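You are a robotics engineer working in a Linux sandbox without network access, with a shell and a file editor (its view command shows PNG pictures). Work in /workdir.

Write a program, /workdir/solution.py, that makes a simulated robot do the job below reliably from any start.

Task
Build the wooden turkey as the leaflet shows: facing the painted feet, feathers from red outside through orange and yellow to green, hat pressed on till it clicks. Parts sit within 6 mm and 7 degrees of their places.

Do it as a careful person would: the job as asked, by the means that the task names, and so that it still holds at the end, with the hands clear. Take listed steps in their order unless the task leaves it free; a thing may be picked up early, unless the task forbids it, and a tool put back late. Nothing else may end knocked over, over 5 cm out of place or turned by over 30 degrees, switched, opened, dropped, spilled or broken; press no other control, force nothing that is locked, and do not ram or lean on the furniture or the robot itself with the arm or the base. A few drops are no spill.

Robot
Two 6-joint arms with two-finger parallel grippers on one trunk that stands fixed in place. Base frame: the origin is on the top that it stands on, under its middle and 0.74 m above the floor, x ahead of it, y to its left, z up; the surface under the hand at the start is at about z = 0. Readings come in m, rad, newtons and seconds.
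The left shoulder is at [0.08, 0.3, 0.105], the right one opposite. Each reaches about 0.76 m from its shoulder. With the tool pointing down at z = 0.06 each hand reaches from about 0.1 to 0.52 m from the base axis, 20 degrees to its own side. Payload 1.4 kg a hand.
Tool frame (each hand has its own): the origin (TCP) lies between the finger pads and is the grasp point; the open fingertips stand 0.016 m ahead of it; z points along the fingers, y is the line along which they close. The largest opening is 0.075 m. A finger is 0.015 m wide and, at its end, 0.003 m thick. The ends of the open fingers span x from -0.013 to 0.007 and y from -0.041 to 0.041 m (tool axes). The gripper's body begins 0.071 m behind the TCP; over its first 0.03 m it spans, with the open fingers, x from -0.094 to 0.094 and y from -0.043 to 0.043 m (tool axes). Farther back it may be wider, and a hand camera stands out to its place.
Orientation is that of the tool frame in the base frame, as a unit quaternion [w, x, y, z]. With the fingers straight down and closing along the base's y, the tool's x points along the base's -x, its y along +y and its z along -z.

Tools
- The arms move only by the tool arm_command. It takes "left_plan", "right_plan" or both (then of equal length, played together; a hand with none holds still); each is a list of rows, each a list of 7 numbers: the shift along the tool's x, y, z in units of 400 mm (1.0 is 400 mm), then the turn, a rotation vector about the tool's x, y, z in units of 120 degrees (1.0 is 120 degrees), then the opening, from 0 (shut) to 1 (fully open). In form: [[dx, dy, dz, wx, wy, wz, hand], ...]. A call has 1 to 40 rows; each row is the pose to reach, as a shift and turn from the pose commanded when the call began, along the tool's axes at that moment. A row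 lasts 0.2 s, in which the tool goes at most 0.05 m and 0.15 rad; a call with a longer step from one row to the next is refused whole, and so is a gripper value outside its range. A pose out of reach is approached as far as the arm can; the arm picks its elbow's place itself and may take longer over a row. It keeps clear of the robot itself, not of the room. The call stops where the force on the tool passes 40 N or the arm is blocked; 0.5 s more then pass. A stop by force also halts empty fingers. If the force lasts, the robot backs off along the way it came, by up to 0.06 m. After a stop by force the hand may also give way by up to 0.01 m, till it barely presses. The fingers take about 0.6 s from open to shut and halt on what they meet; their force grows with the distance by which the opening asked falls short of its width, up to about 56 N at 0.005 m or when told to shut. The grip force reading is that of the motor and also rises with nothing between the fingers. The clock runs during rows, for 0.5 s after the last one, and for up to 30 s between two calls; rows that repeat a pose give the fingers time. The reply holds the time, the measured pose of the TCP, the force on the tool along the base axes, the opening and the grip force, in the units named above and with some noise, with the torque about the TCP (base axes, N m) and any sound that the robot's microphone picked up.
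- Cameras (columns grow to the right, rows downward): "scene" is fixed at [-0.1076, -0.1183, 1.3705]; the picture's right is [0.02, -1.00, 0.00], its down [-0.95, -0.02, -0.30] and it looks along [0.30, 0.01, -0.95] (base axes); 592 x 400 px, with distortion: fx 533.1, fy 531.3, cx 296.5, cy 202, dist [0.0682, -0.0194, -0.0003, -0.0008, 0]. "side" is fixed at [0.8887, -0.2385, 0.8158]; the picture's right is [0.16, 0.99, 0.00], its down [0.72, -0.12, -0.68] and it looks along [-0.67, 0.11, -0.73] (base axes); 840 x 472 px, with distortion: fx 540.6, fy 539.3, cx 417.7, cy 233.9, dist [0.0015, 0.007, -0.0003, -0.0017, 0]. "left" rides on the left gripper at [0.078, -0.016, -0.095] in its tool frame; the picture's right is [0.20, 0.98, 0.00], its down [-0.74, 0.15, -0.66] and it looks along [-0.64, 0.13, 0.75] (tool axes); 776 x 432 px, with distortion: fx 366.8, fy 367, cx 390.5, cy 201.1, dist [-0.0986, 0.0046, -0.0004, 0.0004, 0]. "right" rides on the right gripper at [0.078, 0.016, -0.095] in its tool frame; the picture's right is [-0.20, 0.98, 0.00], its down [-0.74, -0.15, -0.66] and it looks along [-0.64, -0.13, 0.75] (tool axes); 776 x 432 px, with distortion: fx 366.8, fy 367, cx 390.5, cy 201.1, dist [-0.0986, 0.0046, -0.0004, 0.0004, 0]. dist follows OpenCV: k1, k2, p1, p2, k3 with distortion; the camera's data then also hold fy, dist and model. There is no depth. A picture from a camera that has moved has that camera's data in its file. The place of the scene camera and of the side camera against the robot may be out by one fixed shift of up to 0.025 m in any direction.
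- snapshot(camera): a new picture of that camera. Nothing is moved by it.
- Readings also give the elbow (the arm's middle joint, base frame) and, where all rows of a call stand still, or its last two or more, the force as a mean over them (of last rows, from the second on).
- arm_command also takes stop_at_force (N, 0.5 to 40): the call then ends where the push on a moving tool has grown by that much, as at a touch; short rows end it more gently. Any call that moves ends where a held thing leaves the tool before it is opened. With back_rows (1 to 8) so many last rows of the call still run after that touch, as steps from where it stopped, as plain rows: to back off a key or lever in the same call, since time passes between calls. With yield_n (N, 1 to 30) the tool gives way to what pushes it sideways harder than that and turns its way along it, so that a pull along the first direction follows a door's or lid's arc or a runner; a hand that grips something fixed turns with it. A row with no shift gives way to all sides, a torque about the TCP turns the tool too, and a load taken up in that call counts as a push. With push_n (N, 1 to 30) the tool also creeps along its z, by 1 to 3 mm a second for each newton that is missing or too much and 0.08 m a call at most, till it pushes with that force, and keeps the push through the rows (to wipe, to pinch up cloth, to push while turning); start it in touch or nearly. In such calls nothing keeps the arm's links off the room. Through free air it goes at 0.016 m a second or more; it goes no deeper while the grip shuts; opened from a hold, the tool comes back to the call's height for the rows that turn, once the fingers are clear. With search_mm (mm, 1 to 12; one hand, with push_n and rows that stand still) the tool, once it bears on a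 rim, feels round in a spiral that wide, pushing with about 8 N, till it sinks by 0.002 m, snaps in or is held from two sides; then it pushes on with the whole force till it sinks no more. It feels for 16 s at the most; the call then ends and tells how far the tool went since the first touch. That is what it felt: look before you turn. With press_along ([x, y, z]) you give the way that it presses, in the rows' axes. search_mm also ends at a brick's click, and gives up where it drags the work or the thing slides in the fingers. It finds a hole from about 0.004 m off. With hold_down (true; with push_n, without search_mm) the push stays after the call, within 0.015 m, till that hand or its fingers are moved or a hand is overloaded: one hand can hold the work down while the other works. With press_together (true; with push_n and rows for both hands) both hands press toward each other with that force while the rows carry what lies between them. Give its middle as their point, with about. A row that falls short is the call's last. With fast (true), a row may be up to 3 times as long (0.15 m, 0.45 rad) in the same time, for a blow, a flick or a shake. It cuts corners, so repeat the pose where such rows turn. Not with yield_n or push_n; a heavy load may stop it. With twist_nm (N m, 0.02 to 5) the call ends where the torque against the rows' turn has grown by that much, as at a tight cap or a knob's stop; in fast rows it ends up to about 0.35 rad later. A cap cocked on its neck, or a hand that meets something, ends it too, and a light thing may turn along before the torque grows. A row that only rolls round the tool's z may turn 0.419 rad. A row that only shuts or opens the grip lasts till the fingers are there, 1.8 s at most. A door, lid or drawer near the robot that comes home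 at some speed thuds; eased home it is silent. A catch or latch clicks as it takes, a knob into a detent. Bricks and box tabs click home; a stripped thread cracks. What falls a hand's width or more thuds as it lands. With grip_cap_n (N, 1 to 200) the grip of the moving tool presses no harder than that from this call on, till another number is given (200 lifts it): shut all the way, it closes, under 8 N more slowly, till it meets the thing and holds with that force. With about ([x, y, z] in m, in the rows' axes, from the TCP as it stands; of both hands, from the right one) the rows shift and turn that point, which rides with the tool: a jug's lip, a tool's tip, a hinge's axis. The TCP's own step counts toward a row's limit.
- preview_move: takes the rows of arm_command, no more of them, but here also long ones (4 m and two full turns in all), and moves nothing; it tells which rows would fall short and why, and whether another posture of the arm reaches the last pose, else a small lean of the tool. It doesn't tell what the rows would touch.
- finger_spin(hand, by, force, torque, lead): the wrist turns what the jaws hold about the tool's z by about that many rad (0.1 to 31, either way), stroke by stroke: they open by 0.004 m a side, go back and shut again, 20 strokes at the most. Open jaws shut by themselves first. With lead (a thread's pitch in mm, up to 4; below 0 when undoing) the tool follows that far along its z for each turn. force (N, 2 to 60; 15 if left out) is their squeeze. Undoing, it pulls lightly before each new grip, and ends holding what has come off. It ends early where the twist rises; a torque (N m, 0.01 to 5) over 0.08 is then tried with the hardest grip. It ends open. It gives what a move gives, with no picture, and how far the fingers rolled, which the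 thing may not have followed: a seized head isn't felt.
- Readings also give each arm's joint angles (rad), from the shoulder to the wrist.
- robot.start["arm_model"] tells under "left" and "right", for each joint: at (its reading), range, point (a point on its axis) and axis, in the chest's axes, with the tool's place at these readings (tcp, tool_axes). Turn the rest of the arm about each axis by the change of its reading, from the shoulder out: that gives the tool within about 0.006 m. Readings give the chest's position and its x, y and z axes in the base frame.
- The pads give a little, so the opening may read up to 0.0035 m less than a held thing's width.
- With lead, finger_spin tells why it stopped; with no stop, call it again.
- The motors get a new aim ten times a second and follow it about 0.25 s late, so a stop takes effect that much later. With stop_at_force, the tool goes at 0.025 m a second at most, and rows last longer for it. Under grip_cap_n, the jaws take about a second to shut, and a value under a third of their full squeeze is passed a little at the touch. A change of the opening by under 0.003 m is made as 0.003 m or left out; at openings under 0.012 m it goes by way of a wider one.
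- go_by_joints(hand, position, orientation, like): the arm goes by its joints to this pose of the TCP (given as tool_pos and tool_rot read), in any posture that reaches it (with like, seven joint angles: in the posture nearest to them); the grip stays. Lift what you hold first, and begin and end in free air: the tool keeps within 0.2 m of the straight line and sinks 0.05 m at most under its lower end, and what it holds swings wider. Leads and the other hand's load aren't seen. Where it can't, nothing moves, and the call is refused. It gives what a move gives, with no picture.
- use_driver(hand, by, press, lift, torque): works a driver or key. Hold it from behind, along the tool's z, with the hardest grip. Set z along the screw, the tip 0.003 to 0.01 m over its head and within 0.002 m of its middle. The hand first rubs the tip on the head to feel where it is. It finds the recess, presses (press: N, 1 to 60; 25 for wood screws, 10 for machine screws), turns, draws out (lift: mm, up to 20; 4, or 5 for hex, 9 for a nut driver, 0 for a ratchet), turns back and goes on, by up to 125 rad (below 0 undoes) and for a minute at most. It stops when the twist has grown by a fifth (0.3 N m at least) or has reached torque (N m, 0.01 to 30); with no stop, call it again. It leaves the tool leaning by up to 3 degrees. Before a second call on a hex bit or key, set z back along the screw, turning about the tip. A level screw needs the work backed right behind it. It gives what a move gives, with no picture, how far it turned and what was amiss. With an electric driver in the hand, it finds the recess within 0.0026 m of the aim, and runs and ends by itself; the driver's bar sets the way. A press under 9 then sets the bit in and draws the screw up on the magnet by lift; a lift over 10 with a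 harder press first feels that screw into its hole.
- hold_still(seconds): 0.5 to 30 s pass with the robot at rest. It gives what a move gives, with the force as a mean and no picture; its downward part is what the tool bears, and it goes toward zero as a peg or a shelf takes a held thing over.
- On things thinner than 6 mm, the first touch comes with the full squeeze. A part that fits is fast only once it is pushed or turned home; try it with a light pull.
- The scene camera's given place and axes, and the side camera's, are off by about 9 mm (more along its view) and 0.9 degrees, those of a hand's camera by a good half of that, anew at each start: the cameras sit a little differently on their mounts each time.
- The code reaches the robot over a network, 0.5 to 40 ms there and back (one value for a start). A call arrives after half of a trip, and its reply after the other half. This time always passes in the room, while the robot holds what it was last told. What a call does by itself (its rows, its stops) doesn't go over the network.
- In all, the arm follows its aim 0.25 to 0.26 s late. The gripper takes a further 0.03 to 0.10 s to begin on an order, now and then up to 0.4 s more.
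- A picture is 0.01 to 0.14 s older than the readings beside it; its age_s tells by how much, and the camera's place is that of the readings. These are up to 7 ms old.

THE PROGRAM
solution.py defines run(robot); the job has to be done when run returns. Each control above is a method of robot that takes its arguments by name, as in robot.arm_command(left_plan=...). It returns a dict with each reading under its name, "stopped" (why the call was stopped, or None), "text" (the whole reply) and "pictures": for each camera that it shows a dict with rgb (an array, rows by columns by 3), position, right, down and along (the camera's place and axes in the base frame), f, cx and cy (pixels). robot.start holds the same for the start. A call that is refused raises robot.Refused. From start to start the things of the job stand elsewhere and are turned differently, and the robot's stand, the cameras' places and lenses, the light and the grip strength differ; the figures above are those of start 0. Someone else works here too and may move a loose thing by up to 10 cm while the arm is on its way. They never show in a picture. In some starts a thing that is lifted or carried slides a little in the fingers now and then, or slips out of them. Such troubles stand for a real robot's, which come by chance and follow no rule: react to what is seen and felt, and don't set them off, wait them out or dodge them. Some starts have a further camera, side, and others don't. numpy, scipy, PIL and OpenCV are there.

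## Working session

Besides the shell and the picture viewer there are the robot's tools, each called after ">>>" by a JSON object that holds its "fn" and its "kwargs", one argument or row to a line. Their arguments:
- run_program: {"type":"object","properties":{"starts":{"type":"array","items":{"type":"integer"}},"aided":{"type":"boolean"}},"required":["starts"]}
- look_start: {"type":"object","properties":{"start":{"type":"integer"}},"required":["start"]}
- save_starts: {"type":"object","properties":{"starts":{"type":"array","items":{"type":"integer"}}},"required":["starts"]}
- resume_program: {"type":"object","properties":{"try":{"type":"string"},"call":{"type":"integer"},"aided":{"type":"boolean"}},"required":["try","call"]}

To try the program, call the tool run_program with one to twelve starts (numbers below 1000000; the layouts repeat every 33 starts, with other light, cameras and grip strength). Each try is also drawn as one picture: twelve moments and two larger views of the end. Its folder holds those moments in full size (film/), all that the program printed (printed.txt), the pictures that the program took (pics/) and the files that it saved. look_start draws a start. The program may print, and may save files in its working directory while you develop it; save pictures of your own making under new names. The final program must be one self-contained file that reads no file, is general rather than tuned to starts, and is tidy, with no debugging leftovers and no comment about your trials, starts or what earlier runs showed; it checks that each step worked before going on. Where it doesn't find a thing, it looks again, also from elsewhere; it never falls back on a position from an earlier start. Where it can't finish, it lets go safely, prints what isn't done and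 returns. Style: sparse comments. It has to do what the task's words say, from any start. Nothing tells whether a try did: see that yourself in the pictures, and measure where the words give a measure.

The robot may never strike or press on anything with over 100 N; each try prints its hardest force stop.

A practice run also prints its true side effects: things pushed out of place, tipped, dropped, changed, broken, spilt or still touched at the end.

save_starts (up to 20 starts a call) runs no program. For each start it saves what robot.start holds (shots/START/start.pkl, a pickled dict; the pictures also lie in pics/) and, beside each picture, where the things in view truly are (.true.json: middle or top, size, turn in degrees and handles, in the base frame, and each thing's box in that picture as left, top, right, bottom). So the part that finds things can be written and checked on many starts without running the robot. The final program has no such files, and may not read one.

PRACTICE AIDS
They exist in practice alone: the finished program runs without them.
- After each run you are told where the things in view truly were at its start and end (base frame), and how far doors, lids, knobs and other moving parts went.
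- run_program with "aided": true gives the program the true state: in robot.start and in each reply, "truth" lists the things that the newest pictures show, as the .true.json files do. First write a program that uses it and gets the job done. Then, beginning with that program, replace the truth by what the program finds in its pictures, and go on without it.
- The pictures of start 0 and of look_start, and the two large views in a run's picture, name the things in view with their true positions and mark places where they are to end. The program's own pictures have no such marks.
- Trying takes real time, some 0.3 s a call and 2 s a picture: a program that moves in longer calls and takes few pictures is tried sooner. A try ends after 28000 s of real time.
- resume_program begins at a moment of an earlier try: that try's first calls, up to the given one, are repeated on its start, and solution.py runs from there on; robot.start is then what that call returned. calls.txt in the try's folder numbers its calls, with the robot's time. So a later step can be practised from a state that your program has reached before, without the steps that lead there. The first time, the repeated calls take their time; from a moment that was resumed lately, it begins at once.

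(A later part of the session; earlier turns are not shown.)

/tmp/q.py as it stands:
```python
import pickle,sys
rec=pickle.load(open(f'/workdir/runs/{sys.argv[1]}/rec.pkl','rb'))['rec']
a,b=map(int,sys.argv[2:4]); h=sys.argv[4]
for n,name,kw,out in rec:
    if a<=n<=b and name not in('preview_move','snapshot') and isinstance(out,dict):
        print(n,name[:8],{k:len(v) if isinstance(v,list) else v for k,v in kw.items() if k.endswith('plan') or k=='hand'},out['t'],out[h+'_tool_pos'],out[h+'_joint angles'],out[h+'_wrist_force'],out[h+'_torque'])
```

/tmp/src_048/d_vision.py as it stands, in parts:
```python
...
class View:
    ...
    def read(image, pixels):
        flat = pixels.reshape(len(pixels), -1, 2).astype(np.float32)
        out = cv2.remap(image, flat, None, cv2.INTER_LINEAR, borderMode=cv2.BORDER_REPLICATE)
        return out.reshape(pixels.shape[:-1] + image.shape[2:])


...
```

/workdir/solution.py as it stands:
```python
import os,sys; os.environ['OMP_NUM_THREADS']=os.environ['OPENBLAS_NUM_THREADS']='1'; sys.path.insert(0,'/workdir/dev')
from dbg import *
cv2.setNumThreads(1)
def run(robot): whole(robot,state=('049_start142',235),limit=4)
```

```bash
cd /workdir; grep -v "fingers [lr]" runs/050_start142/log.txt | grep "tip call" | cut -c1-60 | tr '\n' ';' | sed 's/  */ /g; s/rot[^;]*;/;/g'; echo; for a in "049_start140 380 386 right" "049_start140 354 360 right" "049_start147 750 757 left" "049_start147 719 726 right"; do echo $a; python3 /tmp/q.py $a; done; grep -v "fingers [lr]" runs/049_start147/log.txt | grep -B12 -A8 "RESYNC right call 722" | cut -c1-200
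```

```text
 tip call 254 [ 3.6 2.2 17.8] ; tip call 256 [1. 1.7 1.9] ; tip call 258 [-2.7 -0.6 4.2] ; tip call 260 [0.3 0.8 1.6] ; tip call 261 [0.5 1.2 1.1] ; tip call 263 [0.9 0.2 1.2] ; tip call 264 [1.2 0.4 1.4] ; tip call 266 [1.1 0.1 1.2] ; tip call 267 [0.9 0.1 0.7] ; tip call 269 [-0.7 -0.2 -4.9] ; tip call 271 [-0.4 -0.1 -9.3] ; tip call 275 [ -0.5 -0. -18.9] ;
049_start140 380 386 right
382 arm_comm {'right_plan': 7} 403.9 [0.2518, -0.2937, 0.2878] [0.038, -0.759, 0.0, 1.833, 1.134, 1.593, 0.065] [0.6, 1.2, 0.8] [0.0, -0.04, -0.06]
384 arm_comm {'left_plan': 3} 405.3 [0.2517, -0.2937, 0.2876] [0.038, -0.759, 0.0, 1.833, 1.134, 1.593, 0.063] [0.7, 1.2, 2.2] [-0.01, -0.06, -0.04]
386 arm_comm {'left_plan': 23} 410.6 [0.2516, -0.2937, 0.2872] [0.038, -0.759, 0.0, 1.834, 1.134, 1.593, 0.063] [0.5, -0.3, 1.5] [0.0, -0.06, -0.08]
049_start140 354 360 right
356 arm_comm {'right_plan': 21} 377.8 [0.3404, -0.0973, 0.2342] [0.668, -0.08, 0.0, 1.552, 1.031, 1.733, 0.283] [-1.6, -2.2, -1.1] [0.04, 0.01, 0.02]
358 go_by_jo {'hand': 'right'} 379.1 [0.3405, -0.0976, 0.2345] [0.668, -0.08, 0.0, 1.552, 1.033, 1.733, 0.284] [0.0, 0.9, -0.2] [0.01, 0.01, -0.01]
360 arm_comm {'right_plan': 20} 383.7 [0.3366, -0.0927, 0.239] [0.681, -0.243, 0.0, 1.763, 0.799, 1.716, 0.257] [0.9, 1.2, 1.6] [0.0, 0.04, -0.03]
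049_start147 750 757 left
750 arm_comm {'right_plan': 12} 890.4 [0.3127, 0.3047, 0.6603] [0.01, -0.367, 0.0, 0.993, 0.45, 1.602, -0.049] [-0.1, -0.3, 0.4] [-0.02, 0.01, 0.0]
753 arm_comm {'left_plan': 13} 894.0 [0.2331, 0.3085, 0.2668] [-0.058, -0.749, 0.0, 1.84, 1.244, 1.541, -0.08] [1.0, -0.8, 1.4] [-0.01, -0.03, 0.04]
755 arm_comm {'right_plan': 21} 898.9 [0.2325, 0.3079, 0.2659] [-0.054, -0.75, 0.0, 1.843, 1.244, 1.541, -0.08] [0.3, 0.1, 1.1] [0.0, -0.04, -0.01]
049_start147 719 726 right
719 arm_comm {'right_plan': 14} 853.2 [0.3784, 0.1282, 0.1573] [0.77, 0.469, 0.0, 1.375, 0.457, 0.918, -0.436] [0.3, -1.8, -2.8] [0.03, 0.0, 0.03]
722 arm_comm {'right_plan': 25} 859.1 [0.4929, -0.1017, 0.2545] [0.401, 0.48, 0.0, 0.794, 1.185, 1.478, -0.052] [-0.3, -0.5, -0.5] [-0.03, 0.0, 0.02]
725 arm_comm {'left_plan': 22} 864.5 [0.4932, -0.1018, 0.2543] [0.401, 0.482, 0.0, 0.794, 1.185, 1.478, -0.052] [-1.7, -0.2, 0.0] [-0.02, 0.05, 0.02]
 > confirm call 704 []
 > confirm call 704 []
 > confirm call 704 []
 > confirm call 704 []
 > pick call 704 yellow [379.7 112.9  76.2] right at [  0.   0. 114.] z[ 9.  0. -5.] w6 open36 cost0.5 [   0.8    5.7 6655.    52.7]
  look 709 right  [3 seen]
  look 712 right  [3 seen]
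  look 715 right quiver?(100/100,11,s1,x0)(100/100,11,s1,x0)(91/82,11,s4,x0) [3 seen]
    shortfall call 719 1.6 F [0.3, -1.8, -2.8]
    shortfall call 719 1.6 F [0.3, -1.8, -2.8]
  look 720 right yellow+(80/80,89,s1,x1) [3 seen]
 > seat call 720 yellow right at [ -0.1  -0.  114.4] z[ 9.  0. -5.] w6 open36 cost1.8
  RESYNC right call 722 [ -3.    8.3 -33.5  39.6   4.7   1.3]
  SHIFT 723 stand on table [10.2  9.3 -0.1] 3deg
  look 723 right orange+(44/36,114,s4,x8)(43/34,117,s5,x5)(99/97,86,s31,x5) yellow+(98/98,122,s1,x1) [2 seen]
 > helper_view call 723
  SHIFT 726 stand on table [-10.9 -10.5   0.1] 3deg
  look 726 left orange-(24/0,41,s6,x6)(14/0,48,s6,x7)(26/21,174,s10,x19) yellow+(98/98,159,s3,x3) [10 seen]
    tip call 726 [ 6.3  7.8 15.3] rot [-2.7 -1.2  0.1] sd [0.4 1.  0.3] F [-1.7, -0.2, 0.0]
    tip call 729 [-0.2 -1.   2.2] rot [-0.   0.1  0. ] sd [1.2 1.3 1.1] F [4.4, 1.6, 2.3]
  look 730 right orange?(94/86,14,s3,x6)(94/86,14,s3,x6)(96/83,15,s9,x1) yellow+(99/99,120,s1,x0) [2 seen]
```

```bash
cd /workdir; dev/stub; rm -rf runs/03[0-9]_* runs/02[0-9]_* 2>/dev/null; ls runs | wc -l; cp -r src /tmp/src_050; dev/build /workdir/fallback_050.py; python3 -m py_compile fallback_050.py && echo ok
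```

```text
112
/workdir/fallback_050.py 2808 lines
ok
```

>>> {"fn": "run_program", "kwargs": {
  "starts": [150,151,153,154,155,156,157,159,160,161]
}}

```text
start 150: the program ran to its end; ended at 849 s after 790 calls; force stops 0; side effects: none; picture: runs/051_start150/film.png
truly, at the start (base frame, m): turkey stand middle [0.241, -0.042, 0.013], turned 4.0 degrees; tail block middle [0.383, -0.301, 0.069], turned -88.0 degrees; turkey body middle [0.451, -0.117, 0.053], turned 159.0 degrees; turkey wing middle [0.232, -0.293, 0.032], turned 92.0 degrees; turkey wing middle [0.237, -0.402, 0.032], turned -88.0 degrees; turkey head middle [0.506, -0.547, 0.009], turned -61.0 degrees; red feather middle [0.343, 0.208, 0.076], turned -109.0 degrees; orange feather middle [0.459, 0.259, 0.076], turned -109.0 degrees; yellow feather middle [0.401, 0.102, 0.076], turned -109.0 degrees; green feather middle [0.361, 0.259, 0.076], turned -109.0 degrees; yellow feather middle [0.437, 0.204, 0.076], turned -109.0 degrees; orange feather middle [0.325, 0.157, 0.076], turned -109.0 degrees; red feather middle [0.419, 0.153, 0.076], turned -109.0 degrees; turkey hat middle [0.211, 0.234, 0.015], turned -164.0 degrees; parts holder middle [0.309, -0.344, 0.013], turned -88.0 degrees; feather holder middle [0.383, 0.194, 0.011], turned -109.0 degrees
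truly, at the end (base frame, m): turkey stand middle [0.241, -0.042, 0.013], turned 4.0 degrees; tail block middle [0.238, 0.003, 0.069], turned 4.0 degrees; turkey body middle [0.242, -0.057, 0.065], turned -175.0 degrees; turkey wing middle [0.302, -0.052, 0.079], turned 5.0 degrees; turkey wing middle [0.182, -0.062, 0.079], turned -175.0 degrees; turkey head middle [0.243, -0.062, 0.148], turned 5.0 degrees; red feather middle [0.326, 0.009, 0.137], turned 4.0 degrees; orange feather middle [0.302, 0.009, 0.158], turned -176.0 degrees; yellow feather middle [0.203, 0.003, 0.172], turned -176.0 degrees; green feather middle [0.238, 0.005, 0.177], turned -176.0 degrees; yellow feather middle [0.273, 0.006, 0.172], turned -176.0 degrees; orange feather middle [0.175, -0.005, 0.158], turned 4.0 degrees; red feather middle [0.15, -0.005, 0.137], turned -176.0 degrees; turkey hat middle [0.242, -0.057, 0.205], turned -160.0 degrees; parts holder middle [0.309, -0.344, 0.013], turned -88.0 degrees; feather holder middle [0.384, 0.195, 0.011], turned -109.0 degrees
The turkey is built.

start 151: the program ran to its end; ended at 1016 s after 894 calls; force stops 0; side effects: none; picture: runs/051_start151/film.png
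truly, at the start (base frame, m): turkey stand middle [0.179, 0.024, 0.013], turned 112.0 degrees; tail block middle [0.445, -0.23, 0.069], turned -90.0 degrees; turkey body middle [0.496, -0.056, 0.053], turned 19.0 degrees; turkey wing middle [0.295, -0.215, 0.032], turned 90.0 degrees; turkey wing middle [0.295, -0.324, 0.032], turned -90.0 degrees; turkey head middle [0.625, -0.24, 0.009], turned 31.0 degrees; red feather middle [0.351, 0.283, 0.076], turned -64.0 degrees; orange feather middle [0.396, 0.396, 0.076], turned -64.0 degrees; yellow feather middle [0.468, 0.25, 0.076], turned -64.0 degrees; green feather middle [0.327, 0.332, 0.076], turned -64.0 degrees; yellow feather middle [0.42, 0.347, 0.076], turned -64.0 degrees; orange feather middle [0.375, 0.235, 0.076], turned -64.0 degrees; red feather middle [0.444, 0.299, 0.076], turned -64.0 degrees; turkey hat middle [0.331, 0.515, 0.015], turned 97.0 degrees; parts holder middle [0.37, -0.27, 0.013], turned -90.0 degrees; feather holder middle [0.389, 0.302, 0.011], turned -64.0 degrees
truly, at the end (base frame, m): turkey stand middle [0.179, 0.024, 0.013], turned 112.0 degrees; tail block middle [0.137, 0.008, 0.069], turned -68.0 degrees; turkey body middle [0.192, 0.03, 0.065], turned 112.0 degrees; turkey wing middle [0.169, 0.086, 0.079], turned 112.0 degrees; turkey wing middle [0.215, -0.026, 0.079], turned -68.0 degrees; turkey head middle [0.197, 0.033, 0.148], turned 113.0 degrees; red feather middle [0.17, -0.074, 0.137], turned 112.0 degrees; orange feather middle [0.112, 0.066, 0.158], turned 112.0 degrees; yellow feather middle [0.124, 0.04, 0.172], turned -68.0 degrees; green feather middle [0.138, 0.008, 0.177], turned -68.0 degrees; yellow feather middle [0.15, -0.024, 0.172], turned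 -68.0 degrees; orange feather middle [0.16, -0.052, 0.158], turned -68.0 degrees; red feather middle [0.103, 0.089, 0.137], turned 112.0 degrees; turkey hat middle [0.192, 0.031, 0.205], turned -36.0 degrees; parts holder middle [0.368, -0.271, 0.013], turned -91.0 degrees; feather holder middle [0.413, 0.3, 0.011], turned -75.0 degrees
tail: the tail does not sit in the fingers as it should
head: the head does not go home
red: the red is not as it was thought to be
The turkey is built.

start 153: the program ran to its end; ended at 1155 s after 988 calls; force stops 0; side effects: none; picture: runs/051_start153/film.png
truly, at the start (base frame, m): turkey stand middle [0.287, -0.127, 0.013], turned -83.0 degrees; tail block middle [0.446, -0.44, 0.069], turned -89.0 degrees; turkey body middle [0.2, -0.541, 0.053], turned 77.0 degrees; turkey wing middle [0.296, -0.428, 0.032], turned 91.0 degrees; turkey wing middle [0.298, -0.537, 0.032], turned -89.0 degrees; turkey head middle [0.173, -0.28, 0.009], turned 91.0 degrees; red feather middle [0.3, 0.17, 0.076], turned -104.0 degrees; orange feather middle [0.407, 0.227, 0.076], turned -104.0 degrees; yellow feather middle [0.368, 0.07, 0.076], turned -104.0 degrees; green feather middle [0.315, 0.222, 0.076], turned -104.0 degrees; yellow feather middle [0.394, 0.174, 0.076], turned -104.0 degrees; orange feather middle [0.287, 0.117, 0.076], turned -104.0 degrees; red feather middle [0.381, 0.122, 0.076], turned -104.0 degrees; turkey hat middle [0.097, 0.0, 0.015], turned 127.0 degrees; feather holder middle [0.341, 0.16, 0.011], turned -104.0 degrees; parts holder middle [0.372, -0.481, 0.013], turned -89.0 degrees
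truly, at the end (base frame, m): turkey stand middle [0.287, -0.127, 0.013], turned -83.0 degrees; tail block middle [0.332, -0.122, 0.069], turned 96.0 degrees; turkey body middle [0.272, -0.128, 0.065], turned -84.0 degrees; turkey wing middle [0.266, -0.068, 0.079], turned 96.0 degrees; turkey wing middle [0.278, -0.188, 0.079], turned -84.0 degrees; turkey head middle [0.267, -0.129, 0.148], turned -84.0 degrees; red feather middle [0.324, -0.034, 0.137], turned -84.0 degrees; orange feather middle [0.337, -0.186, 0.158], turned 96.0 degrees; yellow feather middle [0.334, -0.157, 0.172], turned -84.0 degrees; green feather middle [0.332, -0.122, 0.177], turned -85.0 degrees; yellow feather middle [0.326, -0.088, 0.172], turned -84.0 degrees; orange feather middle [0.324, -0.059, 0.158], turned -84.0 degrees; red feather middle [0.341, -0.21, 0.137], turned -84.0 degrees; turkey hat middle [0.272, -0.128, 0.205], turned -54.0 degrees; feather holder middle [0.341, 0.16, 0.011], turned -104.0 degrees
wing: the wing or its place has shifted
The turkey is built.

start 154: the program ran to its end; ended at 963 s after 883 calls; force stops 0; side effects: none; picture: runs/051_start154/film.png
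truly, at the start (base frame, m): turkey stand middle [0.324, -0.143, 0.013], turned -81.0 degrees; tail block middle [0.339, -0.437, 0.069], turned -69.0 degrees; turkey body middle [0.517, -0.573, 0.053], turned -90.0 degrees; turkey wing middle [0.194, -0.476, 0.032], turned 111.0 degrees; turkey wing middle [0.233, -0.578, 0.032], turned -69.0 degrees; turkey head middle [0.338, -0.317, 0.009], turned -79.0 degrees; red feather middle [0.249, 0.184, 0.076], turned -112.0 degrees; orange feather middle [0.363, 0.225, 0.076], turned -112.0 degrees; yellow feather middle [0.302, 0.075, 0.076], turned -112.0 degrees; green feather middle [0.27, 0.229, 0.076], turned -113.0 degrees; yellow feather middle [0.343, 0.175, 0.076], turned -112.0 degrees; orange feather middle [0.229, 0.134, 0.076], turned -112.0 degrees; red feather middle [0.323, 0.125, 0.076], turned -112.0 degrees; turkey hat middle [0.082, -0.146, 0.015], turned 118.0 degrees; feather holder middle [0.288, 0.168, 0.011], turned -112.0 degrees; parts holder middle [0.283, -0.501, 0.013], turned -69.0 degrees
truly, at the end (base frame, m): turkey stand middle [0.324, -0.143, 0.013], turned -81.0 degrees; tail block middle [0.368, -0.136, 0.069], turned 98.0 degrees; turkey body middle [0.309, -0.146, 0.065], turned 98.0 degrees; turkey wing middle [0.301, -0.086, 0.079], turned 98.0 degrees; turkey wing middle [0.318, -0.205, 0.079], turned -82.0 degrees; turkey head middle [0.304, -0.146, 0.148], turned -82.0 degrees; red feather middle [0.382, -0.223, 0.137], turned 98.0 degrees; orange feather middle [0.359, -0.073, 0.158], turned 98.0 degrees; yellow feather middle [0.373, -0.171, 0.172], turned 98.0 degrees; green feather middle [0.366, -0.135, 0.177], turned -82.0 degrees; yellow feather middle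 [0.361, -0.102, 0.172], turned -82.0 degrees; orange feather middle [0.377, -0.199, 0.158], turned -82.0 degrees; red feather middle [0.355, -0.049, 0.137], turned -82.0 degrees; turkey hat middle [0.309, -0.146, 0.205], turned -159.0 degrees; feather holder middle [0.289, 0.169, 0.011], turned -113.0 degrees; parts holder middle [0.284, -0.501, 0.013], turned -69.0 degrees
hat: the right arm cannot follow the way planned
hat: the right arm cannot follow the way planned
The turkey is built.

start 155: the program ran to its end; ended at 925 s after 761 calls; force stops 0; side effects: none; picture: runs/051_start155/film.png
truly, at the start (base frame, m): turkey stand middle [0.319, -0.166, 0.013], turned 166.0 degrees; tail block middle [0.444, -0.527, 0.069], turned -107.0 degrees; turkey body middle [0.365, -0.706, 0.054], turned 71.0 degrees; turkey wing middle [0.305, -0.468, 0.032], turned 73.0 degrees; turkey wing middle [0.272, -0.572, 0.032], turned -107.0 degrees; turkey head middle [0.169, -0.559, 0.009], turned -113.0 degrees; red feather middle [0.317, 0.059, 0.076], turned -52.0 degrees; orange feather middle [0.339, 0.178, 0.076], turned -52.0 degrees; yellow feather middle [0.438, 0.05, 0.076], turned -52.0 degrees; green feather middle [0.284, 0.101, 0.076], turned -52.0 degrees; yellow feather middle [0.372, 0.135, 0.076], turned -52.0 degrees; orange feather middle [0.35, 0.016, 0.076], turned -52.0 degrees; red feather middle [0.405, 0.092, 0.076], turned -52.0 degrees; turkey hat middle [0.134, -0.36, 0.015], turned 98.0 degrees; turkey leaflet middle [0.621, -0.263, 0.133], turned -90.0 degrees; feather holder middle [0.351, 0.085, 0.011], turned -52.0 degrees
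truly, at the end (base frame, m): turkey stand middle [0.319, -0.166, 0.013], turned 166.0 degrees; tail block middle [0.308, -0.21, 0.069], turned -13.0 degrees; turkey body middle [0.323, -0.151, 0.065], turned 166.0 degrees; turkey wing middle [0.264, -0.137, 0.079], turned 166.0 degrees; turkey wing middle [0.381, -0.166, 0.079], turned -14.0 degrees; turkey head middle [0.324, -0.146, 0.148], turned 166.0 degrees; red feather middle [0.394, -0.229, 0.137], turned 167.0 degrees; orange feather middle [0.246, -0.195, 0.158], turned 167.0 degrees; yellow feather middle [0.342, -0.217, 0.172], turned -13.0 degrees; green feather middle [0.308, -0.21, 0.177], turned 167.0 degrees; yellow feather middle [0.275, -0.199, 0.172], turned 167.0 degrees; orange feather middle [0.371, -0.224, 0.158], turned 167.0 degrees; red feather middle [0.223, -0.189, 0.137], turned 167.0 degrees; turkey hat middle [0.322, -0.151, 0.205], turned -87.0 degrees; feather holder middle [0.351, 0.085, 0.011], turned -52.0 degrees
The turkey is built.

start 156: the program ran to its end; ended at 910 s after 751 calls; force stops 0; side effects: none; picture: runs/051_start156/film.png
truly, at the start (base frame, m): turkey stand middle [0.306, -0.242, 0.013], turned -90.0 degrees; tail block middle [0.392, -0.464, 0.069], turned -91.0 degrees; turkey body middle [0.161, -0.518, 0.053], turned 75.0 degrees; turkey wing middle [0.243, -0.447, 0.032], turned 89.0 degrees; turkey wing middle [0.241, -0.556, 0.032], turned -91.0 degrees; turkey head middle [0.495, -0.515, 0.009], turned -164.0 degrees; red feather middle [0.207, 0.065, 0.076], turned -83.0 degrees; orange feather middle [0.286, 0.156, 0.076], turned -83.0 degrees; yellow feather middle [0.306, -0.005, 0.076], turned -83.0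 degrees; green feather middle [0.2, 0.119, 0.076], turned -83.0 degrees; yellow feather middle [0.293, 0.103, 0.076], turned -83.0 degrees; orange feather middle [0.213, 0.011, 0.076], turned -83.0 degrees; red feather middle [0.299, 0.049, 0.076], turned -83.0 degrees; turkey hat middle [0.125, -0.091, 0.015], turned 48.0 degrees; turkey leaflet middle [0.579, -0.17, 0.133], turned -82.0 degrees; parts holder middle [0.317, -0.503, 0.013], turned -91.0 degrees
truly, at the end (base frame, m): turkey stand middle [0.306, -0.242, 0.013], turned -90.0 degrees; tail block middle [0.351, -0.242, 0.069], turned 90.0 degrees; turkey body middle [0.291, -0.242, 0.065], turned -90.0 degrees; turkey wing middle [0.29, -0.181, 0.079], turned 90.0 degrees; turkey wing middle [0.291, -0.302, 0.079], turned -90.0 degrees; turkey head middle [0.286, -0.241, 0.148], turned -90.0 degrees; red feather middle [0.35, -0.33, 0.137], turned -90.0 degrees; orange feather middle [0.351, -0.178, 0.158], turned -90.0 degrees; yellow feather middle [0.351, -0.277, 0.172], turned -90.0 degrees; green feather middle [0.351, -0.242, 0.177], turned -92.0 degrees; yellow feather middle [0.351, -0.207, 0.172], turned -90.0 degrees; orange feather middle [0.351, -0.306, 0.158], turned -90.0 degrees; red feather middle [0.349, -0.154, 0.137], turned -90.0 degrees; turkey hat middle [0.291, -0.241, 0.205], turned -44.0 degrees; feather holder middle [0.249, 0.071, 0.011], turned -83.0 degrees
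The turkey is built.

start 157: the program ran to its end; ended at 845 s after 707 calls; force stops 0; side effects: none; picture: runs/051_start157/film.png
truly, at the start (base frame, m): turkey stand middle [0.409, 0.22, 0.013], turned 179.0 degrees; tail block middle [0.46, -0.031, 0.069], turned -79.0 degrees; turkey body middle [0.166, 0.206, 0.053], turned 124.0 degrees; turkey wing middle [0.31, -0.046, 0.032], turned 101.0 degrees; turkey wing middle [0.332, -0.153, 0.032], turned -79.0 degrees; turkey head middle [0.213, -0.13, 0.009], turned -112.0 degrees; red feather middle [0.225, 0.54, 0.076], turned -83.0 degrees; orange feather middle [0.305, 0.631, 0.076], turned -83.0 degrees; yellow feather middle [0.324, 0.47, 0.076], turned -83.0 degrees; green feather middle [0.219, 0.593, 0.076], turned -83.0 degrees; yellow feather middle [0.311, 0.577, 0.076], turned -83.0 degrees; orange feather middle [0.231, 0.486, 0.076], turned -83.0 degrees; red feather middle [0.317, 0.523, 0.076], turned -83.0 degrees; turkey hat middle [0.46, 0.397, 0.015], turned 5.0 degrees; parts holder middle [0.395, -0.085, 0.013], turned -79.0 degrees; turkey leaflet middle [0.676, 0.244, 0.133], turned -90.0 degrees
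truly, at the end (base frame, m): turkey stand middle [0.409, 0.22, 0.013], turned 179.0 degrees; tail block middle [0.408, 0.175, 0.069], turned -1.0 degrees; turkey body middle [0.409, 0.234, 0.065], turned 179.0 degrees; turkey wing middle [0.349, 0.236, 0.079], turned 179.0 degrees; turkey wing middle [0.47, 0.233, 0.079], turned -1.0 degrees; turkey head middle [0.409, 0.239, 0.148], turned 179.0 degrees; red feather middle [0.496, 0.173, 0.137], turned 179.0 degrees; orange feather middle [0.344, 0.176, 0.158], turned 179.0 degrees; yellow feather middle [0.443, 0.175, 0.172], turned 179.0 degrees; green feather middle [0.408, 0.175, 0.177], turned 179.0 degrees; yellow feather middle [0.373, 0.175, 0.172], turned 179.0 degrees; orange feather middle [0.472, 0.173, 0.158], turned 179.0 degrees; red feather middle [0.32, 0.177, 0.137], turned 179.0 degrees; turkey hat middle [0.409, 0.234, 0.205], turned 50.0 degrees; parts holder middle [0.395, -0.085, 0.013], turned -79.0 degrees
The turkey is built.

start 159: the program ran to its end; ended at 1032 s after 879 calls; force stops 0; side effects: none; picture: runs/051_start159/film.png
truly, at the start (base frame, m): turkey stand middle [0.33, -0.217, 0.013], turned 170.0 degrees; tail block middle [0.419, -0.42, 0.069], turned -82.0 degrees; turkey body middle [0.507, -0.587, 0.053], turned 6.0 degrees; turkey wing middle [0.269, -0.427, 0.032], turned 98.0 degrees; turkey wing middle [0.284, -0.535, 0.032], turned -82.0 degrees; turkey head middle [0.059, -0.613, 0.009], turned -159.0 degrees; red feather middle [0.25, 0.066, 0.076], turned -55.0 degrees; orange feather middle [0.278, 0.184, 0.076], turned -55.0 degrees; yellow feather middle [0.37, 0.051, 0.076], turned -55.0 degrees; green feather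 middle [0.219, 0.111, 0.076], turned -55.0 degrees; yellow feather middle [0.308, 0.14, 0.076], turned -55.0 degrees; orange feather middle [0.281, 0.022, 0.076], turned -55.0 degrees; red feather middle [0.339, 0.096, 0.076], turned -55.0 degrees; turkey hat middle [0.165, -0.281, 0.015], turned -51.0 degrees; parts holder middle [0.351, -0.47, 0.013], turned -82.0 degrees; feather holder middle [0.285, 0.09, 0.011], turned -55.0 degrees
truly, at the end (base frame, m): turkey stand middle [0.33, -0.217, 0.013], turned 170.0 degrees; tail block middle [0.322, -0.261, 0.069], turned -10.0 degrees; turkey body middle [0.333, -0.202, 0.065], turned -10.0 degrees; turkey wing middle [0.273, -0.191, 0.079], turned 170.0 degrees; turkey wing middle [0.392, -0.212, 0.079], turned -10.0 degrees; turkey head middle [0.333, -0.197, 0.148], turned 170.0 degrees; red feather middle [0.409, -0.276, 0.137], turned 170.0 degrees; orange feather middle [0.26, -0.25, 0.158], turned 170.0 degrees; yellow feather middle [0.357, -0.266, 0.172], turned 170.0 degrees; green feather middle [0.322, -0.262, 0.177], turned 171.0 degrees; yellow feather middle [0.289, -0.253, 0.172], turned 170.0 degrees; orange feather middle [0.386, -0.27, 0.158], turned 170.0 degrees; red feather middle [0.235, -0.248, 0.137], turned 170.0 degrees; turkey hat middle [0.332, -0.202, 0.205], turned 12.0 degrees; feather holder middle [0.285, 0.09, 0.011], turned -55.0 degrees
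The turkey is built.

start 160: the program ran to its end; ended at 866 s after 773 calls; force stops 0; side effects: none; picture: runs/051_start160/film.png
truly, at the start (base frame, m): turkey stand middle [0.325, -0.18, 0.013], turned -178.0 degrees; tail block middle [0.461, -0.475, 0.069], turned -95.0 degrees; turkey body middle [0.166, -0.481, 0.053], turned -47.0 degrees; turkey wing middle [0.313, -0.448, 0.032], turned 85.0 degrees; turkey wing middle [0.304, -0.557, 0.032], turned -95.0 degrees; turkey head middle [0.203, -0.627, 0.009], turned -94.0 degrees; red feather middle [0.245, 0.137, 0.076], turned -94.0 degrees; orange feather middle [0.34, 0.212, 0.076], turned -94.0 degrees; yellow feather middle [0.329, 0.051, 0.076], turned -94.0 degrees; green feather middle [0.248, 0.191, 0.076], turned -94.0 degrees; yellow feather middle [0.336, 0.158, 0.076], turned -94.0 degrees; orange feather middle [0.241, 0.084, 0.076], turned -94.0 degrees; red feather middle [0.333, 0.105, 0.076], turned -94.0 degrees; turkey hat middle [0.48, 0.095, 0.015], turned 80.0 degrees; turkey leaflet middle [0.614, -0.257, 0.133], turned -89.0 degrees; feather holder middle [0.287, 0.135, 0.011], turned -94.0 degrees
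truly, at the end (base frame, m): turkey stand middle [0.325, -0.18, 0.013], turned -178.0 degrees; tail block middle [0.327, -0.225, 0.069], turned 2.0 degrees; turkey body middle [0.325, -0.165, 0.065], turned 2.0 degrees; turkey wing middle [0.265, -0.167, 0.079], turned -178.0 degrees; turkey wing middle [0.385, -0.164, 0.079], turned 2.0 degrees; turkey head middle [0.324, -0.161, 0.148], turned -178.0 degrees; red feather middle [0.415, -0.222, 0.137], turned -178.0 degrees; orange feather middle [0.263, -0.226, 0.158], turned -178.0 degrees; yellow feather middle [0.361, -0.224, 0.172], turned -178.0 degrees; green feather middle [0.327, -0.228, 0.177], turned -178.0 degrees; yellow feather middle [0.292, -0.227, 0.172], turned -178.0 degrees; orange feather middle [0.39, -0.223, 0.158], turned -178.0 degrees; red feather middle [0.238, -0.228, 0.137], turned -178.0 degrees; turkey hat middle [0.325, -0.165, 0.205], turned 72.0 degrees; feather holder middle [0.287, 0.135, 0.011], turned -94.0 degrees
The turkey is built.

start 161: the program ran to its end; ended at 1009 s after 896 calls; force stops 0; side effects: none; picture: runs/051_start161/film.png
truly, at the start (base frame, m): turkey stand middle [0.324, 0.271, 0.013], turned 88.0 degrees; tail block middle [0.395, 0.02, 0.069], turned -90.0 degrees; turkey body middle [0.338, -0.193, 0.053], turned -66.0 degrees; turkey wing middle [0.245, 0.035, 0.032], turned 90.0 degrees; turkey wing middle [0.245, -0.075, 0.032], turned -90.0 degrees; turkey head middle [0.019, 0.131, 0.009], turned 12.0 degrees; red feather middle [0.245, 0.574, 0.076], turned -94.0 degrees; orange feather middle [0.341, 0.648, 0.076], turned -94.0 degrees; yellow feather middle [0.329, 0.486, 0.076], turned -94.0 degrees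; green feather middle [0.249, 0.627, 0.076], turned -94.0 degrees; yellow feather middle [0.337, 0.594, 0.076], turned -94.0 degrees; orange feather middle [0.242, 0.52, 0.076], turned -94.0 degrees; red feather middle [0.333, 0.54, 0.076], turned -94.0 degrees; turkey hat middle [0.424, 0.59, 0.015], turned -34.0 degrees; turkey leaflet middle [0.615, 0.306, 0.133], turned -89.0 degrees; parts holder middle [0.32, -0.02, 0.013], turned -90.0 degrees
truly, at the end (base frame, m): turkey stand middle [0.324, 0.271, 0.013], turned 88.0 degrees; tail block middle [0.28, 0.273, 0.069], turned -92.0 degrees; turkey body middle [0.339, 0.271, 0.065], turned -92.0 degrees; turkey wing middle [0.342, 0.331, 0.079], turned 88.0 degrees; turkey wing middle [0.336, 0.211, 0.079], turned -92.0 degrees; turkey head middle [0.344, 0.27, 0.148], turned 87.0 degrees; red feather middle [0.273, 0.186, 0.137], turned -92.0 degrees; orange feather middle [0.28, 0.337, 0.158], turned -93.0 degrees; yellow feather middle [0.277, 0.239, 0.172], turned -92.0 degrees; green feather middle [0.278, 0.273, 0.177], turned -91.0 degrees; yellow feather middle [0.279, 0.308, 0.172], turned -92.0 degrees; orange feather middle [0.274, 0.21, 0.158], turned -92.0 degrees; red feather middle [0.281, 0.362, 0.137], turned -93.0 degrees; turkey hat middle [0.339, 0.271, 0.205], turned -119.0 degrees; parts holder middle [0.32, -0.02, 0.013], turned -90.0 degrees
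wing: the wing is not as it was thought to be
wing: the wing is not as it was thought to be
wing: the wing is not as it was thought to be
The turkey is built.
```

```bash
cd /workdir; N=22 W=130 dev/S 051 | grep -v RESYNC | cut -c1-140
```

```text
## 051_start150 time 972 837 790 848.5 click True ho 9 helper 3 short 0 0 0 0 -0 -0 1 1 2 2 1 1 -0 -0 -2 -2 -1 -1 -2 -2 
  FOUND head in right at [ 509.3 -552.     9. ] z [-0.8 -0.5  0.2] in None was [ 511.6 -553.3    8.2]
  SHIFT 329 stand on table [ 0.4 -6.9 -0.1] 1deg
  SHIFT 332 stand on table [-0.2  6.1  0.2] 0deg
## 051_start151 time 1137 968 894 1015.7 click True ho 9 helper 4 short -2 -2 2 2 -0 -0 -1 -1 1 1 1 1 1 1 1 1 -1 -1 -6 -6 
!!! MISHAP call 51 the tail does not sit in the fingers as it should
  SHIFT 56 tail in hand [12.3 -0.1 27.9] 2deg
  SHIFT 287 head in hand [-0.1  1.5  3.7] 5deg
!!! MISHAP call 367 the head does not go home
  SHIFT 456 quiver on table [21.6 -1.6  0.2] 10deg
!!! MISHAP call 456 the red is not as it was thought to be
## 051_start153 time 1348 1170 988 1154.8 click True ho 12 helper 5 short 2 2 0 0 1 1 0 0 1 1 2 2 1 1 0 0 1 1 -2 -2 
  FOUND head in right at [ 165.5 -285.3    8.9] z [1.  0.  0.2] in None was [ 176.5 -287.7   14.6]
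  FOUND wing in right at [ 287.  -436.4   31.3] z [-0.  0.  1.] in rack was None
  SHIFT 88 body in hand [4.1 0.1 4.9] 2deg
!!! MISHAP call 234 the wing or its place has shifted
  SHIFT 615 orange in hand [ 4.2  0.  -0.3] 2deg
## 051_start154 time 1104 955 883 963.1 click True ho 11 helper 3 short 1 1 -0 -0 0 0 -0 -0 -4 -4 0 0 2 2 0 0 1 1 3 3 
!!! MISHAP call 332 the right arm cannot follow the way planned
!!! MISHAP call 342 the right arm cannot follow the way planned
## 051_start155 time 1055 899 761 924.5 click True ho 6 helper 7 short -1 -1 -0 -0 1 1 -2 -2 1 1 -2 -2 0 0 -1 -1 1 1 2 2 
  SHIFT 169 wing in hand [-6.7 -0.4  0.3] 1deg
  SHIFT 172 wing in hand [ 7.1  0.2 -0.2] 0deg
  SHIFT 370 rack on table [ -0.2 -11.6   0.1] 0deg
  SHIFT 394 stand on table [-5.3 -4.5  0. ] 0deg
## 051_start156 time 1013 893 751 910.0 click True ho 4 helper 4 short 1 1 1 1 -0 -0 0 0 -0 -0 1 1 0 0 2 2 1 1 -1 -1 
  FOUND orange in left at [280.8 156.4  75.9] z [0. 0. 1.] in quiver was None
  FOUND body in right at [ 161.1 -528.7   53. ] z [ 0. -0.  1.] in None was [ 156.3 -522.5   52.9]
## 051_start157 time 928 753 707 845.1 click True ho 3 helper 7 short 1 1 1 1 0 0 0 0 0 0 1 1 0 0 -1 -1 -0 -0 -1 -1 
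  FOUND head in right at [ 207.6 -140.2    9.7] z [-0.9  0.4  0.2] in None was [ 206.4 -142.4    8.2]
  FOUND body in left at [157.1 199.7  52.8] z [ 0. -0.  1.] in None was None
  FOUND body in left at [156.3 200.9  53. ] z [ 0. -0.  1.] in None was None
  FOUND body in right at [157.1 200.2  53. ] z [0. 0. 1.] in None was None
## 051_start159 time 1142 997 879 1032.3 click True ho 8 helper 8 short -1 -1 1 1 1 1 3 3 1 1 -0 -0 0 0 0 0 2 2 2 2 
  FOUND hat in right at [ 169.7 -273.8   14.7] z [-0. -0.  1.] in None was [ 165.5 -266.5   14.8]
## 051_start160 time 993 849 773 866.3 click True ho 6 helper 7 short -1 -1 -0 -0 1 1 -1 -1 -1 -1 -0 -0 0 0 -1 -1 -0 -0 4 4 
## 051_start161 time 1189 1042 896 1009.4 click True ho 5 helper 6 short 1 1 1 1 2 2 1 1 -1 -1 -2 -2 0 0 0 0 2 2 -0 -0 
  FOUND hat in left at [420.  596.8  14.8] z [0. 0. 1.] in None was None
  SHIFT 90 body in hand [4.1 0.3 4.5] 2deg
!!! MISHAP call 122 the wing is not as it was thought to be
!!! MISHAP call 135 the wing is not as it was thought to be
!!! MISHAP call 148 the wing is not as it was thought to be
  SHIFT 180 hat on table [ -0.9 -11.5  -0.1] 1deg
  SHIFT 223 hat on table [-3.   5.4 -0.6] 1deg
!!! MISHAP set_right head call 547 standout 16.6
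```

```bash
cd /workdir; grep -v "fingers [lr]" runs/051_start151/log.txt | awk '/=== step 5/{f=1} /MISHAP call 456/{print; exit} f' | grep -v "tip call\|confirm" | cut -c1-200 | tail -32; echo ------; grep -v "fingers [lr]" runs/051_start161/log.txt | grep -B9 -A12 "set_right head" | cut -c1-220; echo -----;  grep -v "fingers [lr]" runs/051_start161/log.txt | awk '/=== step 2/{f=1} /MISHAP call 148/{print; exit} f' | grep -v "tip call\|confirm" | cut -c1-200
```

```text
=== step 5 hat call 403 t=454.5 real 528
 > pick call 403 hat [313.4 522.2  14.8] left at [ 0.  0. 25.] z[ 5.  0. -9.] w28 open57 cost0.0 
  look 410 left quiver?(90/90,10,s1,x2)(90/90,10,s1,x2)(90/90,10,s28,x0) orange?(100/100,13,s2,x0)(100/100,13,s2,x0)(100/100,13,s37,x0) [1 seen]
  look 413 left  [2 seen]
  look 416 left  [1 seen]
  look 421 left hat+(96/74,153,s1,x2) [1 seen]
 > seat call 421 hat left at [ 0.1 -0.1 24.1] z[ 5. -0. -9.] w28 open57 cost0.3
  look 426 left hat+(95/93,154,s0,x0) [6 seen]
  look 429 left hat+(97/94,154,s0,x0) [6 seen]
  look 434 left hat+(95/93,154,s0,x0) [6 seen]
 > press call 440 6 F [-0.1, 1.1, 2.3]
 > press call 442 9 F [0.2, -0.9, 5.0]
  REPLY 444 None | heard: snap
  look 446 left hat+(94/92,154,s0,x0) [6 seen]
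 > let_go call 446 
  look 451 left  [6 seen]
=== step 6 red call 451 t=509.8 real 587
 > pick call 451 red [338.4 287.8  76.2] left at [ 0.  0. 82.] z[ 5.  0. -9.] w6 open36 cost0.1 [2568.7    5.8    0.2    0.4]
  SHIFT 456 quiver on table [21.6 -1.6  0.2] 10deg
  look 456 left quiver+(19/18,134,s1,x5)(14/13,134,s0,x2)(85/83,135,s10,x10) green+(33/6,136,s1,x1)(11/8,214,s1,x0)(95/95,185,s16,x7) red+(25/19,140,s1,x10)(79/79,187,s1,x19)(98/98,162,s8,x2) orange+(
!!! MISHAP call 456 the red is not as it was thought to be
------
  look 534 left head?(13/8,140,s3,x1)(14/9,142,s3,x4)(67/44,96,s25,x8) hat-(14/12,111,s3,x8)(14/12,111,s3,x8)(40/39,73,s22,x4) red+(99/99,205,s1,x1) [2 seen]
  look 535 right hat?(50/40,49,s0,x3)(50/40,49,s0,x3)(58/48,40,s5,x3) red+(97/97,117,s1,x1) [8 seen]
    tip call 535 [ -2.9  -2.1 -16.4] rot [-1.   2.2  0.4] sd [0.4 0.2 0.3] F [-1.4, -1.2, 0.8]
  look 539 left head-(12/9,144,s3,x4)(12/8,144,s3,x3)(50/41,99,s25,x6) hat-(15/14,109,s3,x5)(15/14,109,s3,x5)(32/30,88,s22,x10) red+(99/99,205,s1,x1) [2 seen]
  look 540 right hat?(47/39,49,s0,x2)(47/39,49,s0,x2)(59/54,37,s5,x2) red+(97/97,117,s1,x0) [8 seen]
    tip call 540 [ -3.2  -2.3 -16.7] rot [-1.1  1.9 -0.1] sd [0.4 0.1 0.3] F [-0.4, -1.5, 2.0]
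 > let_go call 540 
  look 547 left hat-(18/18,142,s2,x5)(19/18,141,s2,x3)(17/7,115,s16,x2) [2 seen]
=== step 4 head call 547 t=617.2 real 742
!!! MISHAP set_right head call 547 standout 16.6
 > confirm call 547 ['head']
  look 552 left stand?(0/0,27,s1,x0)(0/0,26,s0,x0)(100/97,30,s13,x0) body+(56/55,91,s0,x7)(62/61,74,s0,x2)(59/57,74,s3,x4) [8 seen]
=== step 7 red call 552 t=623.9 real 747
 > confirm call 552 []
 > confirm call 552 []
 > confirm call 552 []
 > confirm call 552 []
 > pick call 552 red [322.8 543.1  76. ] left at [ 0.   5.2 97. ] z[ 0. -9. -5.] w33 open49 cost0.8 [1507.8   26.1    0.3    0.3]
  look 557 left  [7 seen]
  look 560 left  [6 seen]
  look 563 left  [4 seen]
  look 566 left  [4 seen]
-----
=== step 2 wing call 109 t=115.0 real 131
 > pick call 109 wing [241.5 -76.9  32.2] left at [-3.  0. 19.] z[ 5.  0. -9.] w6 open36 cost1.1 
  look 116 left  [3 seen]
  look 119 left wing?(54/44,118,s1,x4)(53/45,118,s1,x4)(51/44,118,s4,x1) [2 seen]
  look 122 left wing-(32/29,118,s1,x2)(32/29,118,s1,x2)(38/26,96,s4,x12) [2 seen]
!!! MISHAP call 122 the wing is not as it was thought to be
 > recover call 122 [('wing', 1, True)]
  look 125 left  [3 seen]
  look 126 right  [0 seen]
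=== step 2 wing call 126 t=131.2 real 145
 > pick call 126 wing [241.4 -77.1  32.2] left at [-3.  0. 19.] z[ 5.  0. -9.] w6 open36 cost1.9 
  look 129 left  [3 seen]
  look 132 left wing?(55/47,118,s0,x4)(55/47,118,s0,x4)(52/43,117,s4,x0) [2 seen]
  look 135 left wing-(39/35,120,s1,x1)(39/35,120,s1,x1)(40/21,103,s4,x12) [2 seen]
!!! MISHAP call 135 the wing is not as it was thought to be
 > recover call 135 [('wing', 1, True)]
  look 138 left  [3 seen]
  look 139 right  [0 seen]
=== step 2 wing call 139 t=139.4 real 154
 > pick call 139 wing [241.4 -77.2  32.2] left at [-3.  0. 19.] z[ 5.  0. -9.] w6 open36 cost2.7 
  look 142 left  [3 seen]
  look 145 left wing?(53/49,118,s0,x2)(53/49,118,s0,x2)(56/47,118,s4,x0) [2 seen]
  look 148 left wing-(39/33,117,s1,x1)(39/33,117,s1,x1)(38/26,95,s4,x9) [2 seen]
!!! MISHAP call 148 the wing is not as it was thought to be
```

```bash
cd /workdir; dev/M 051_start161 2 0.6 119 122 534 535
```

```text
(no output)
```

View /tmp/m.jpg

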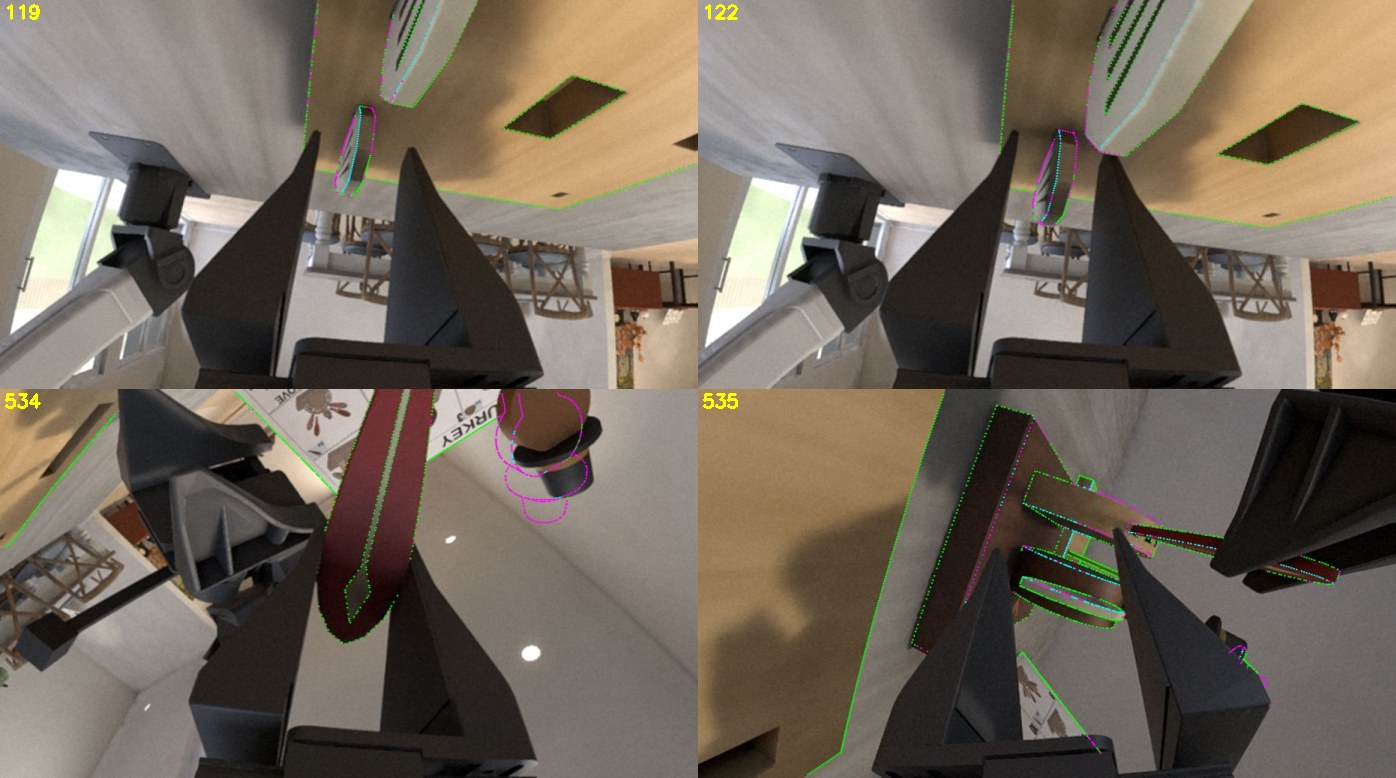

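```bash
cd /workdir; dev/build; head -22 solution.py; python3 - <<'E'
import ast,re,collections
src=open('/workdir/solution.py').read(); t=ast.parse(src)
names=collections.Counter(re.findall(r'[A-Za-z_]\w*',src))
for n in ast.walk(t):
    if isinstance(n,(ast.FunctionDef,ast.ClassDef)) and names[n.name]<2 and not n.name.startswith('__'): print('unused def',n.name)
for n in t.body:
    if isinstance(n,ast.Assign):
        for x in ast.walk(n.targets[0]):
            if isinstance(x,ast.Name) and names[x.id]<2: print('unused const',x.id)
    if isinstance(n,(ast.Import,ast.ImportFrom)):
        for a in n.names:
            if names[a.asname or a.name]<2: print('unused import',a.name)
attrs=collections.Counter((n.attr,type(n.ctx).__name__) for n in ast.walk(t) if isinstance(n,ast.Attribute))
print('written only',[a for (a,c) in attrs if c=='Store' and (a,'Load') not in attrs])
for f in ast.walk(t):
    if isinstance(f,ast.FunctionDef):
        st={n.id for n in ast.walk(f) if isinstance(n,ast.Name) and isinstance(n.ctx,ast.Store)}|{a.arg for a in f.args.args}
        ld={n.id for n in ast.walk(f) if isinstance(n,ast.Name) and isinstance(n.ctx,ast.Load)}
        u=st-ld-{'_','self'}
        if u: print('unused local',f.name,u)
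top=collections.Counter(n.name for n in t.body if isinstance(n,(ast.FunctionDef,ast.ClassDef))); print('dups',[k for k,v in top.items() if v>1])
print('longest line',max(map(len,src.split('\n'))),'over 140:',sum(len(l)>140 for l in src.split('\n')))
E
grep -n "#" solution.py | cut -c1-150; grep -n "open(\|truth\|imwrite\|pickle\|import os\|print(" solution.py | cut -c1-150
```

```text
/workdir/solution.py 2808 lines
"""Build the wooden turkey of the leaflet with two arms.

Every thing is a solid model that is fitted to the edges and colours in the pictures. One joint estimate holds
the poses of the things, of the cameras and of the arms' errors. Each step plans grips (with hand-overs where
needed) and free paths, steers the part into its socket by sight, and is checked before the next one begins.
"""
import functools
import heapq
import itertools
import math
import re

import cv2
import numpy as np
from scipy.optimize import linear_sum_assignment
from scipy.spatial import ConvexHull
from scipy.spatial.transform import Rotation

X, Y, Z = np.eye(3)
HANDS = ("left", "right")
rad = math.radians

written only ['bare']
dups []
longest line 153 over 140: 7
24:# ---------------------------------------------------------------- rigid motions
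121:# ---------------------------------------------------------------- arm kinematics
215:# ---------------------------------------------------------------- shapes
382:# ---------------------------------------------------------------- the robot's shapes
427:# ---------------------------------------------------------------- the kit (mm; a part's origin is the root of its tenon)
601:# Where a part stands in another thing; that thing's symmetry gives the rest.
612:# ---------------------------------------------------------------- pictures
614:# Per paint, against the table's grey: log(R/G) and log(G/B), the direction in which they vary, their spread
615:# along and across it, log brightness and its spread.
906:# ---------------------------------------------------------------- what is believed of the world
1279:# ---------------------------------------------------------------- finding things anywhere
1482:# ---------------------------------------------------------------- free space and paths
1640:# ---------------------------------------------------------------- choosing grasps
1969:# ---------------------------------------------------------------- moving and looking
2227:# ---------------------------------------------------------------- keeping track of things
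2315:# ---------------------------------------------------------------- the job
2460:    # ---- taking
2590:    # ---- setting in
2660:    # ---- the steps
2776:                print(f"{step.name}: {trouble}")
2796:                print(f"clearing the hands: {trouble}")
2798:        print("Not done: " + ", ".join(undone) if undone else "The turkey is built.")
2806:        print(f"looking round: {trouble}")
```

```bash
cd /workdir; grep -n "bare" src/*.py dev/*.py | cut -c1-200; awk 'length>140{print FILENAME": "FNR": "$0}' src/*.py
```

```text
src/b_shapes.py:64:        self.solids, self.rows, self.bare = [], [], []
src/f_find.py:58:        """Poses of the leaflet, facing the robot, where the picture shows its grid of drawings with bare paper between."""
src/e_world.py: 310:             P = apply(T @ face(7.9 * side), np.column_stack([np.vstack([EYE_WHITES, CHEEKS]), np.zeros(len(EYE_WHITES) + len(CHEEKS))]) / 1000)
src/e_world.py: 328:         merit = [[t.tints[FEATHERS.index(n)] / (t.tints.sum() + 20) + 0.1 * (n == t.name) if t.found else 0 for n in names] for t in feathers]
src/f_find.py: 188:                     tries.append(((fit.support + fit.painted + score) / 2 + 0.1 * bool(holder) - 0.05 * leaning, valid, fit, T, holder, leaning))
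src/g_space.py: 43:         sides = np.concatenate([apply(t.pose(), t.shape.corners)[:, 1] for t in world.known() if t.looks and not t.parent] + [[0.345, -0.8]])
src/g_space.py: 147:             out, room = self.arm.solve(shifted(T, 0.08 * {1: Z, 2: -T[:3, 2], 4: unit(FOOT[self.arm.hand] * Y - T[:3, 3] * Y) + Z / 2}[attempt]))
src/h_plan.py: 52:     options = [Hold(hand, g, t @ g.pose @ skew_ @ inv(g.pose), g.cost + cost) for g in grasps for t in thing.kind.turns for skew_, cost in skews]
src/k_job.py: 329:         poses = np.array([shifted(lying(thing.shape, rot(Z * rng.uniform(0, 7)) @ rot(X * a) @ rot(Z * rng.uniform(0, 7)) @ thing.kind.rests[k][:3, :3]),
```

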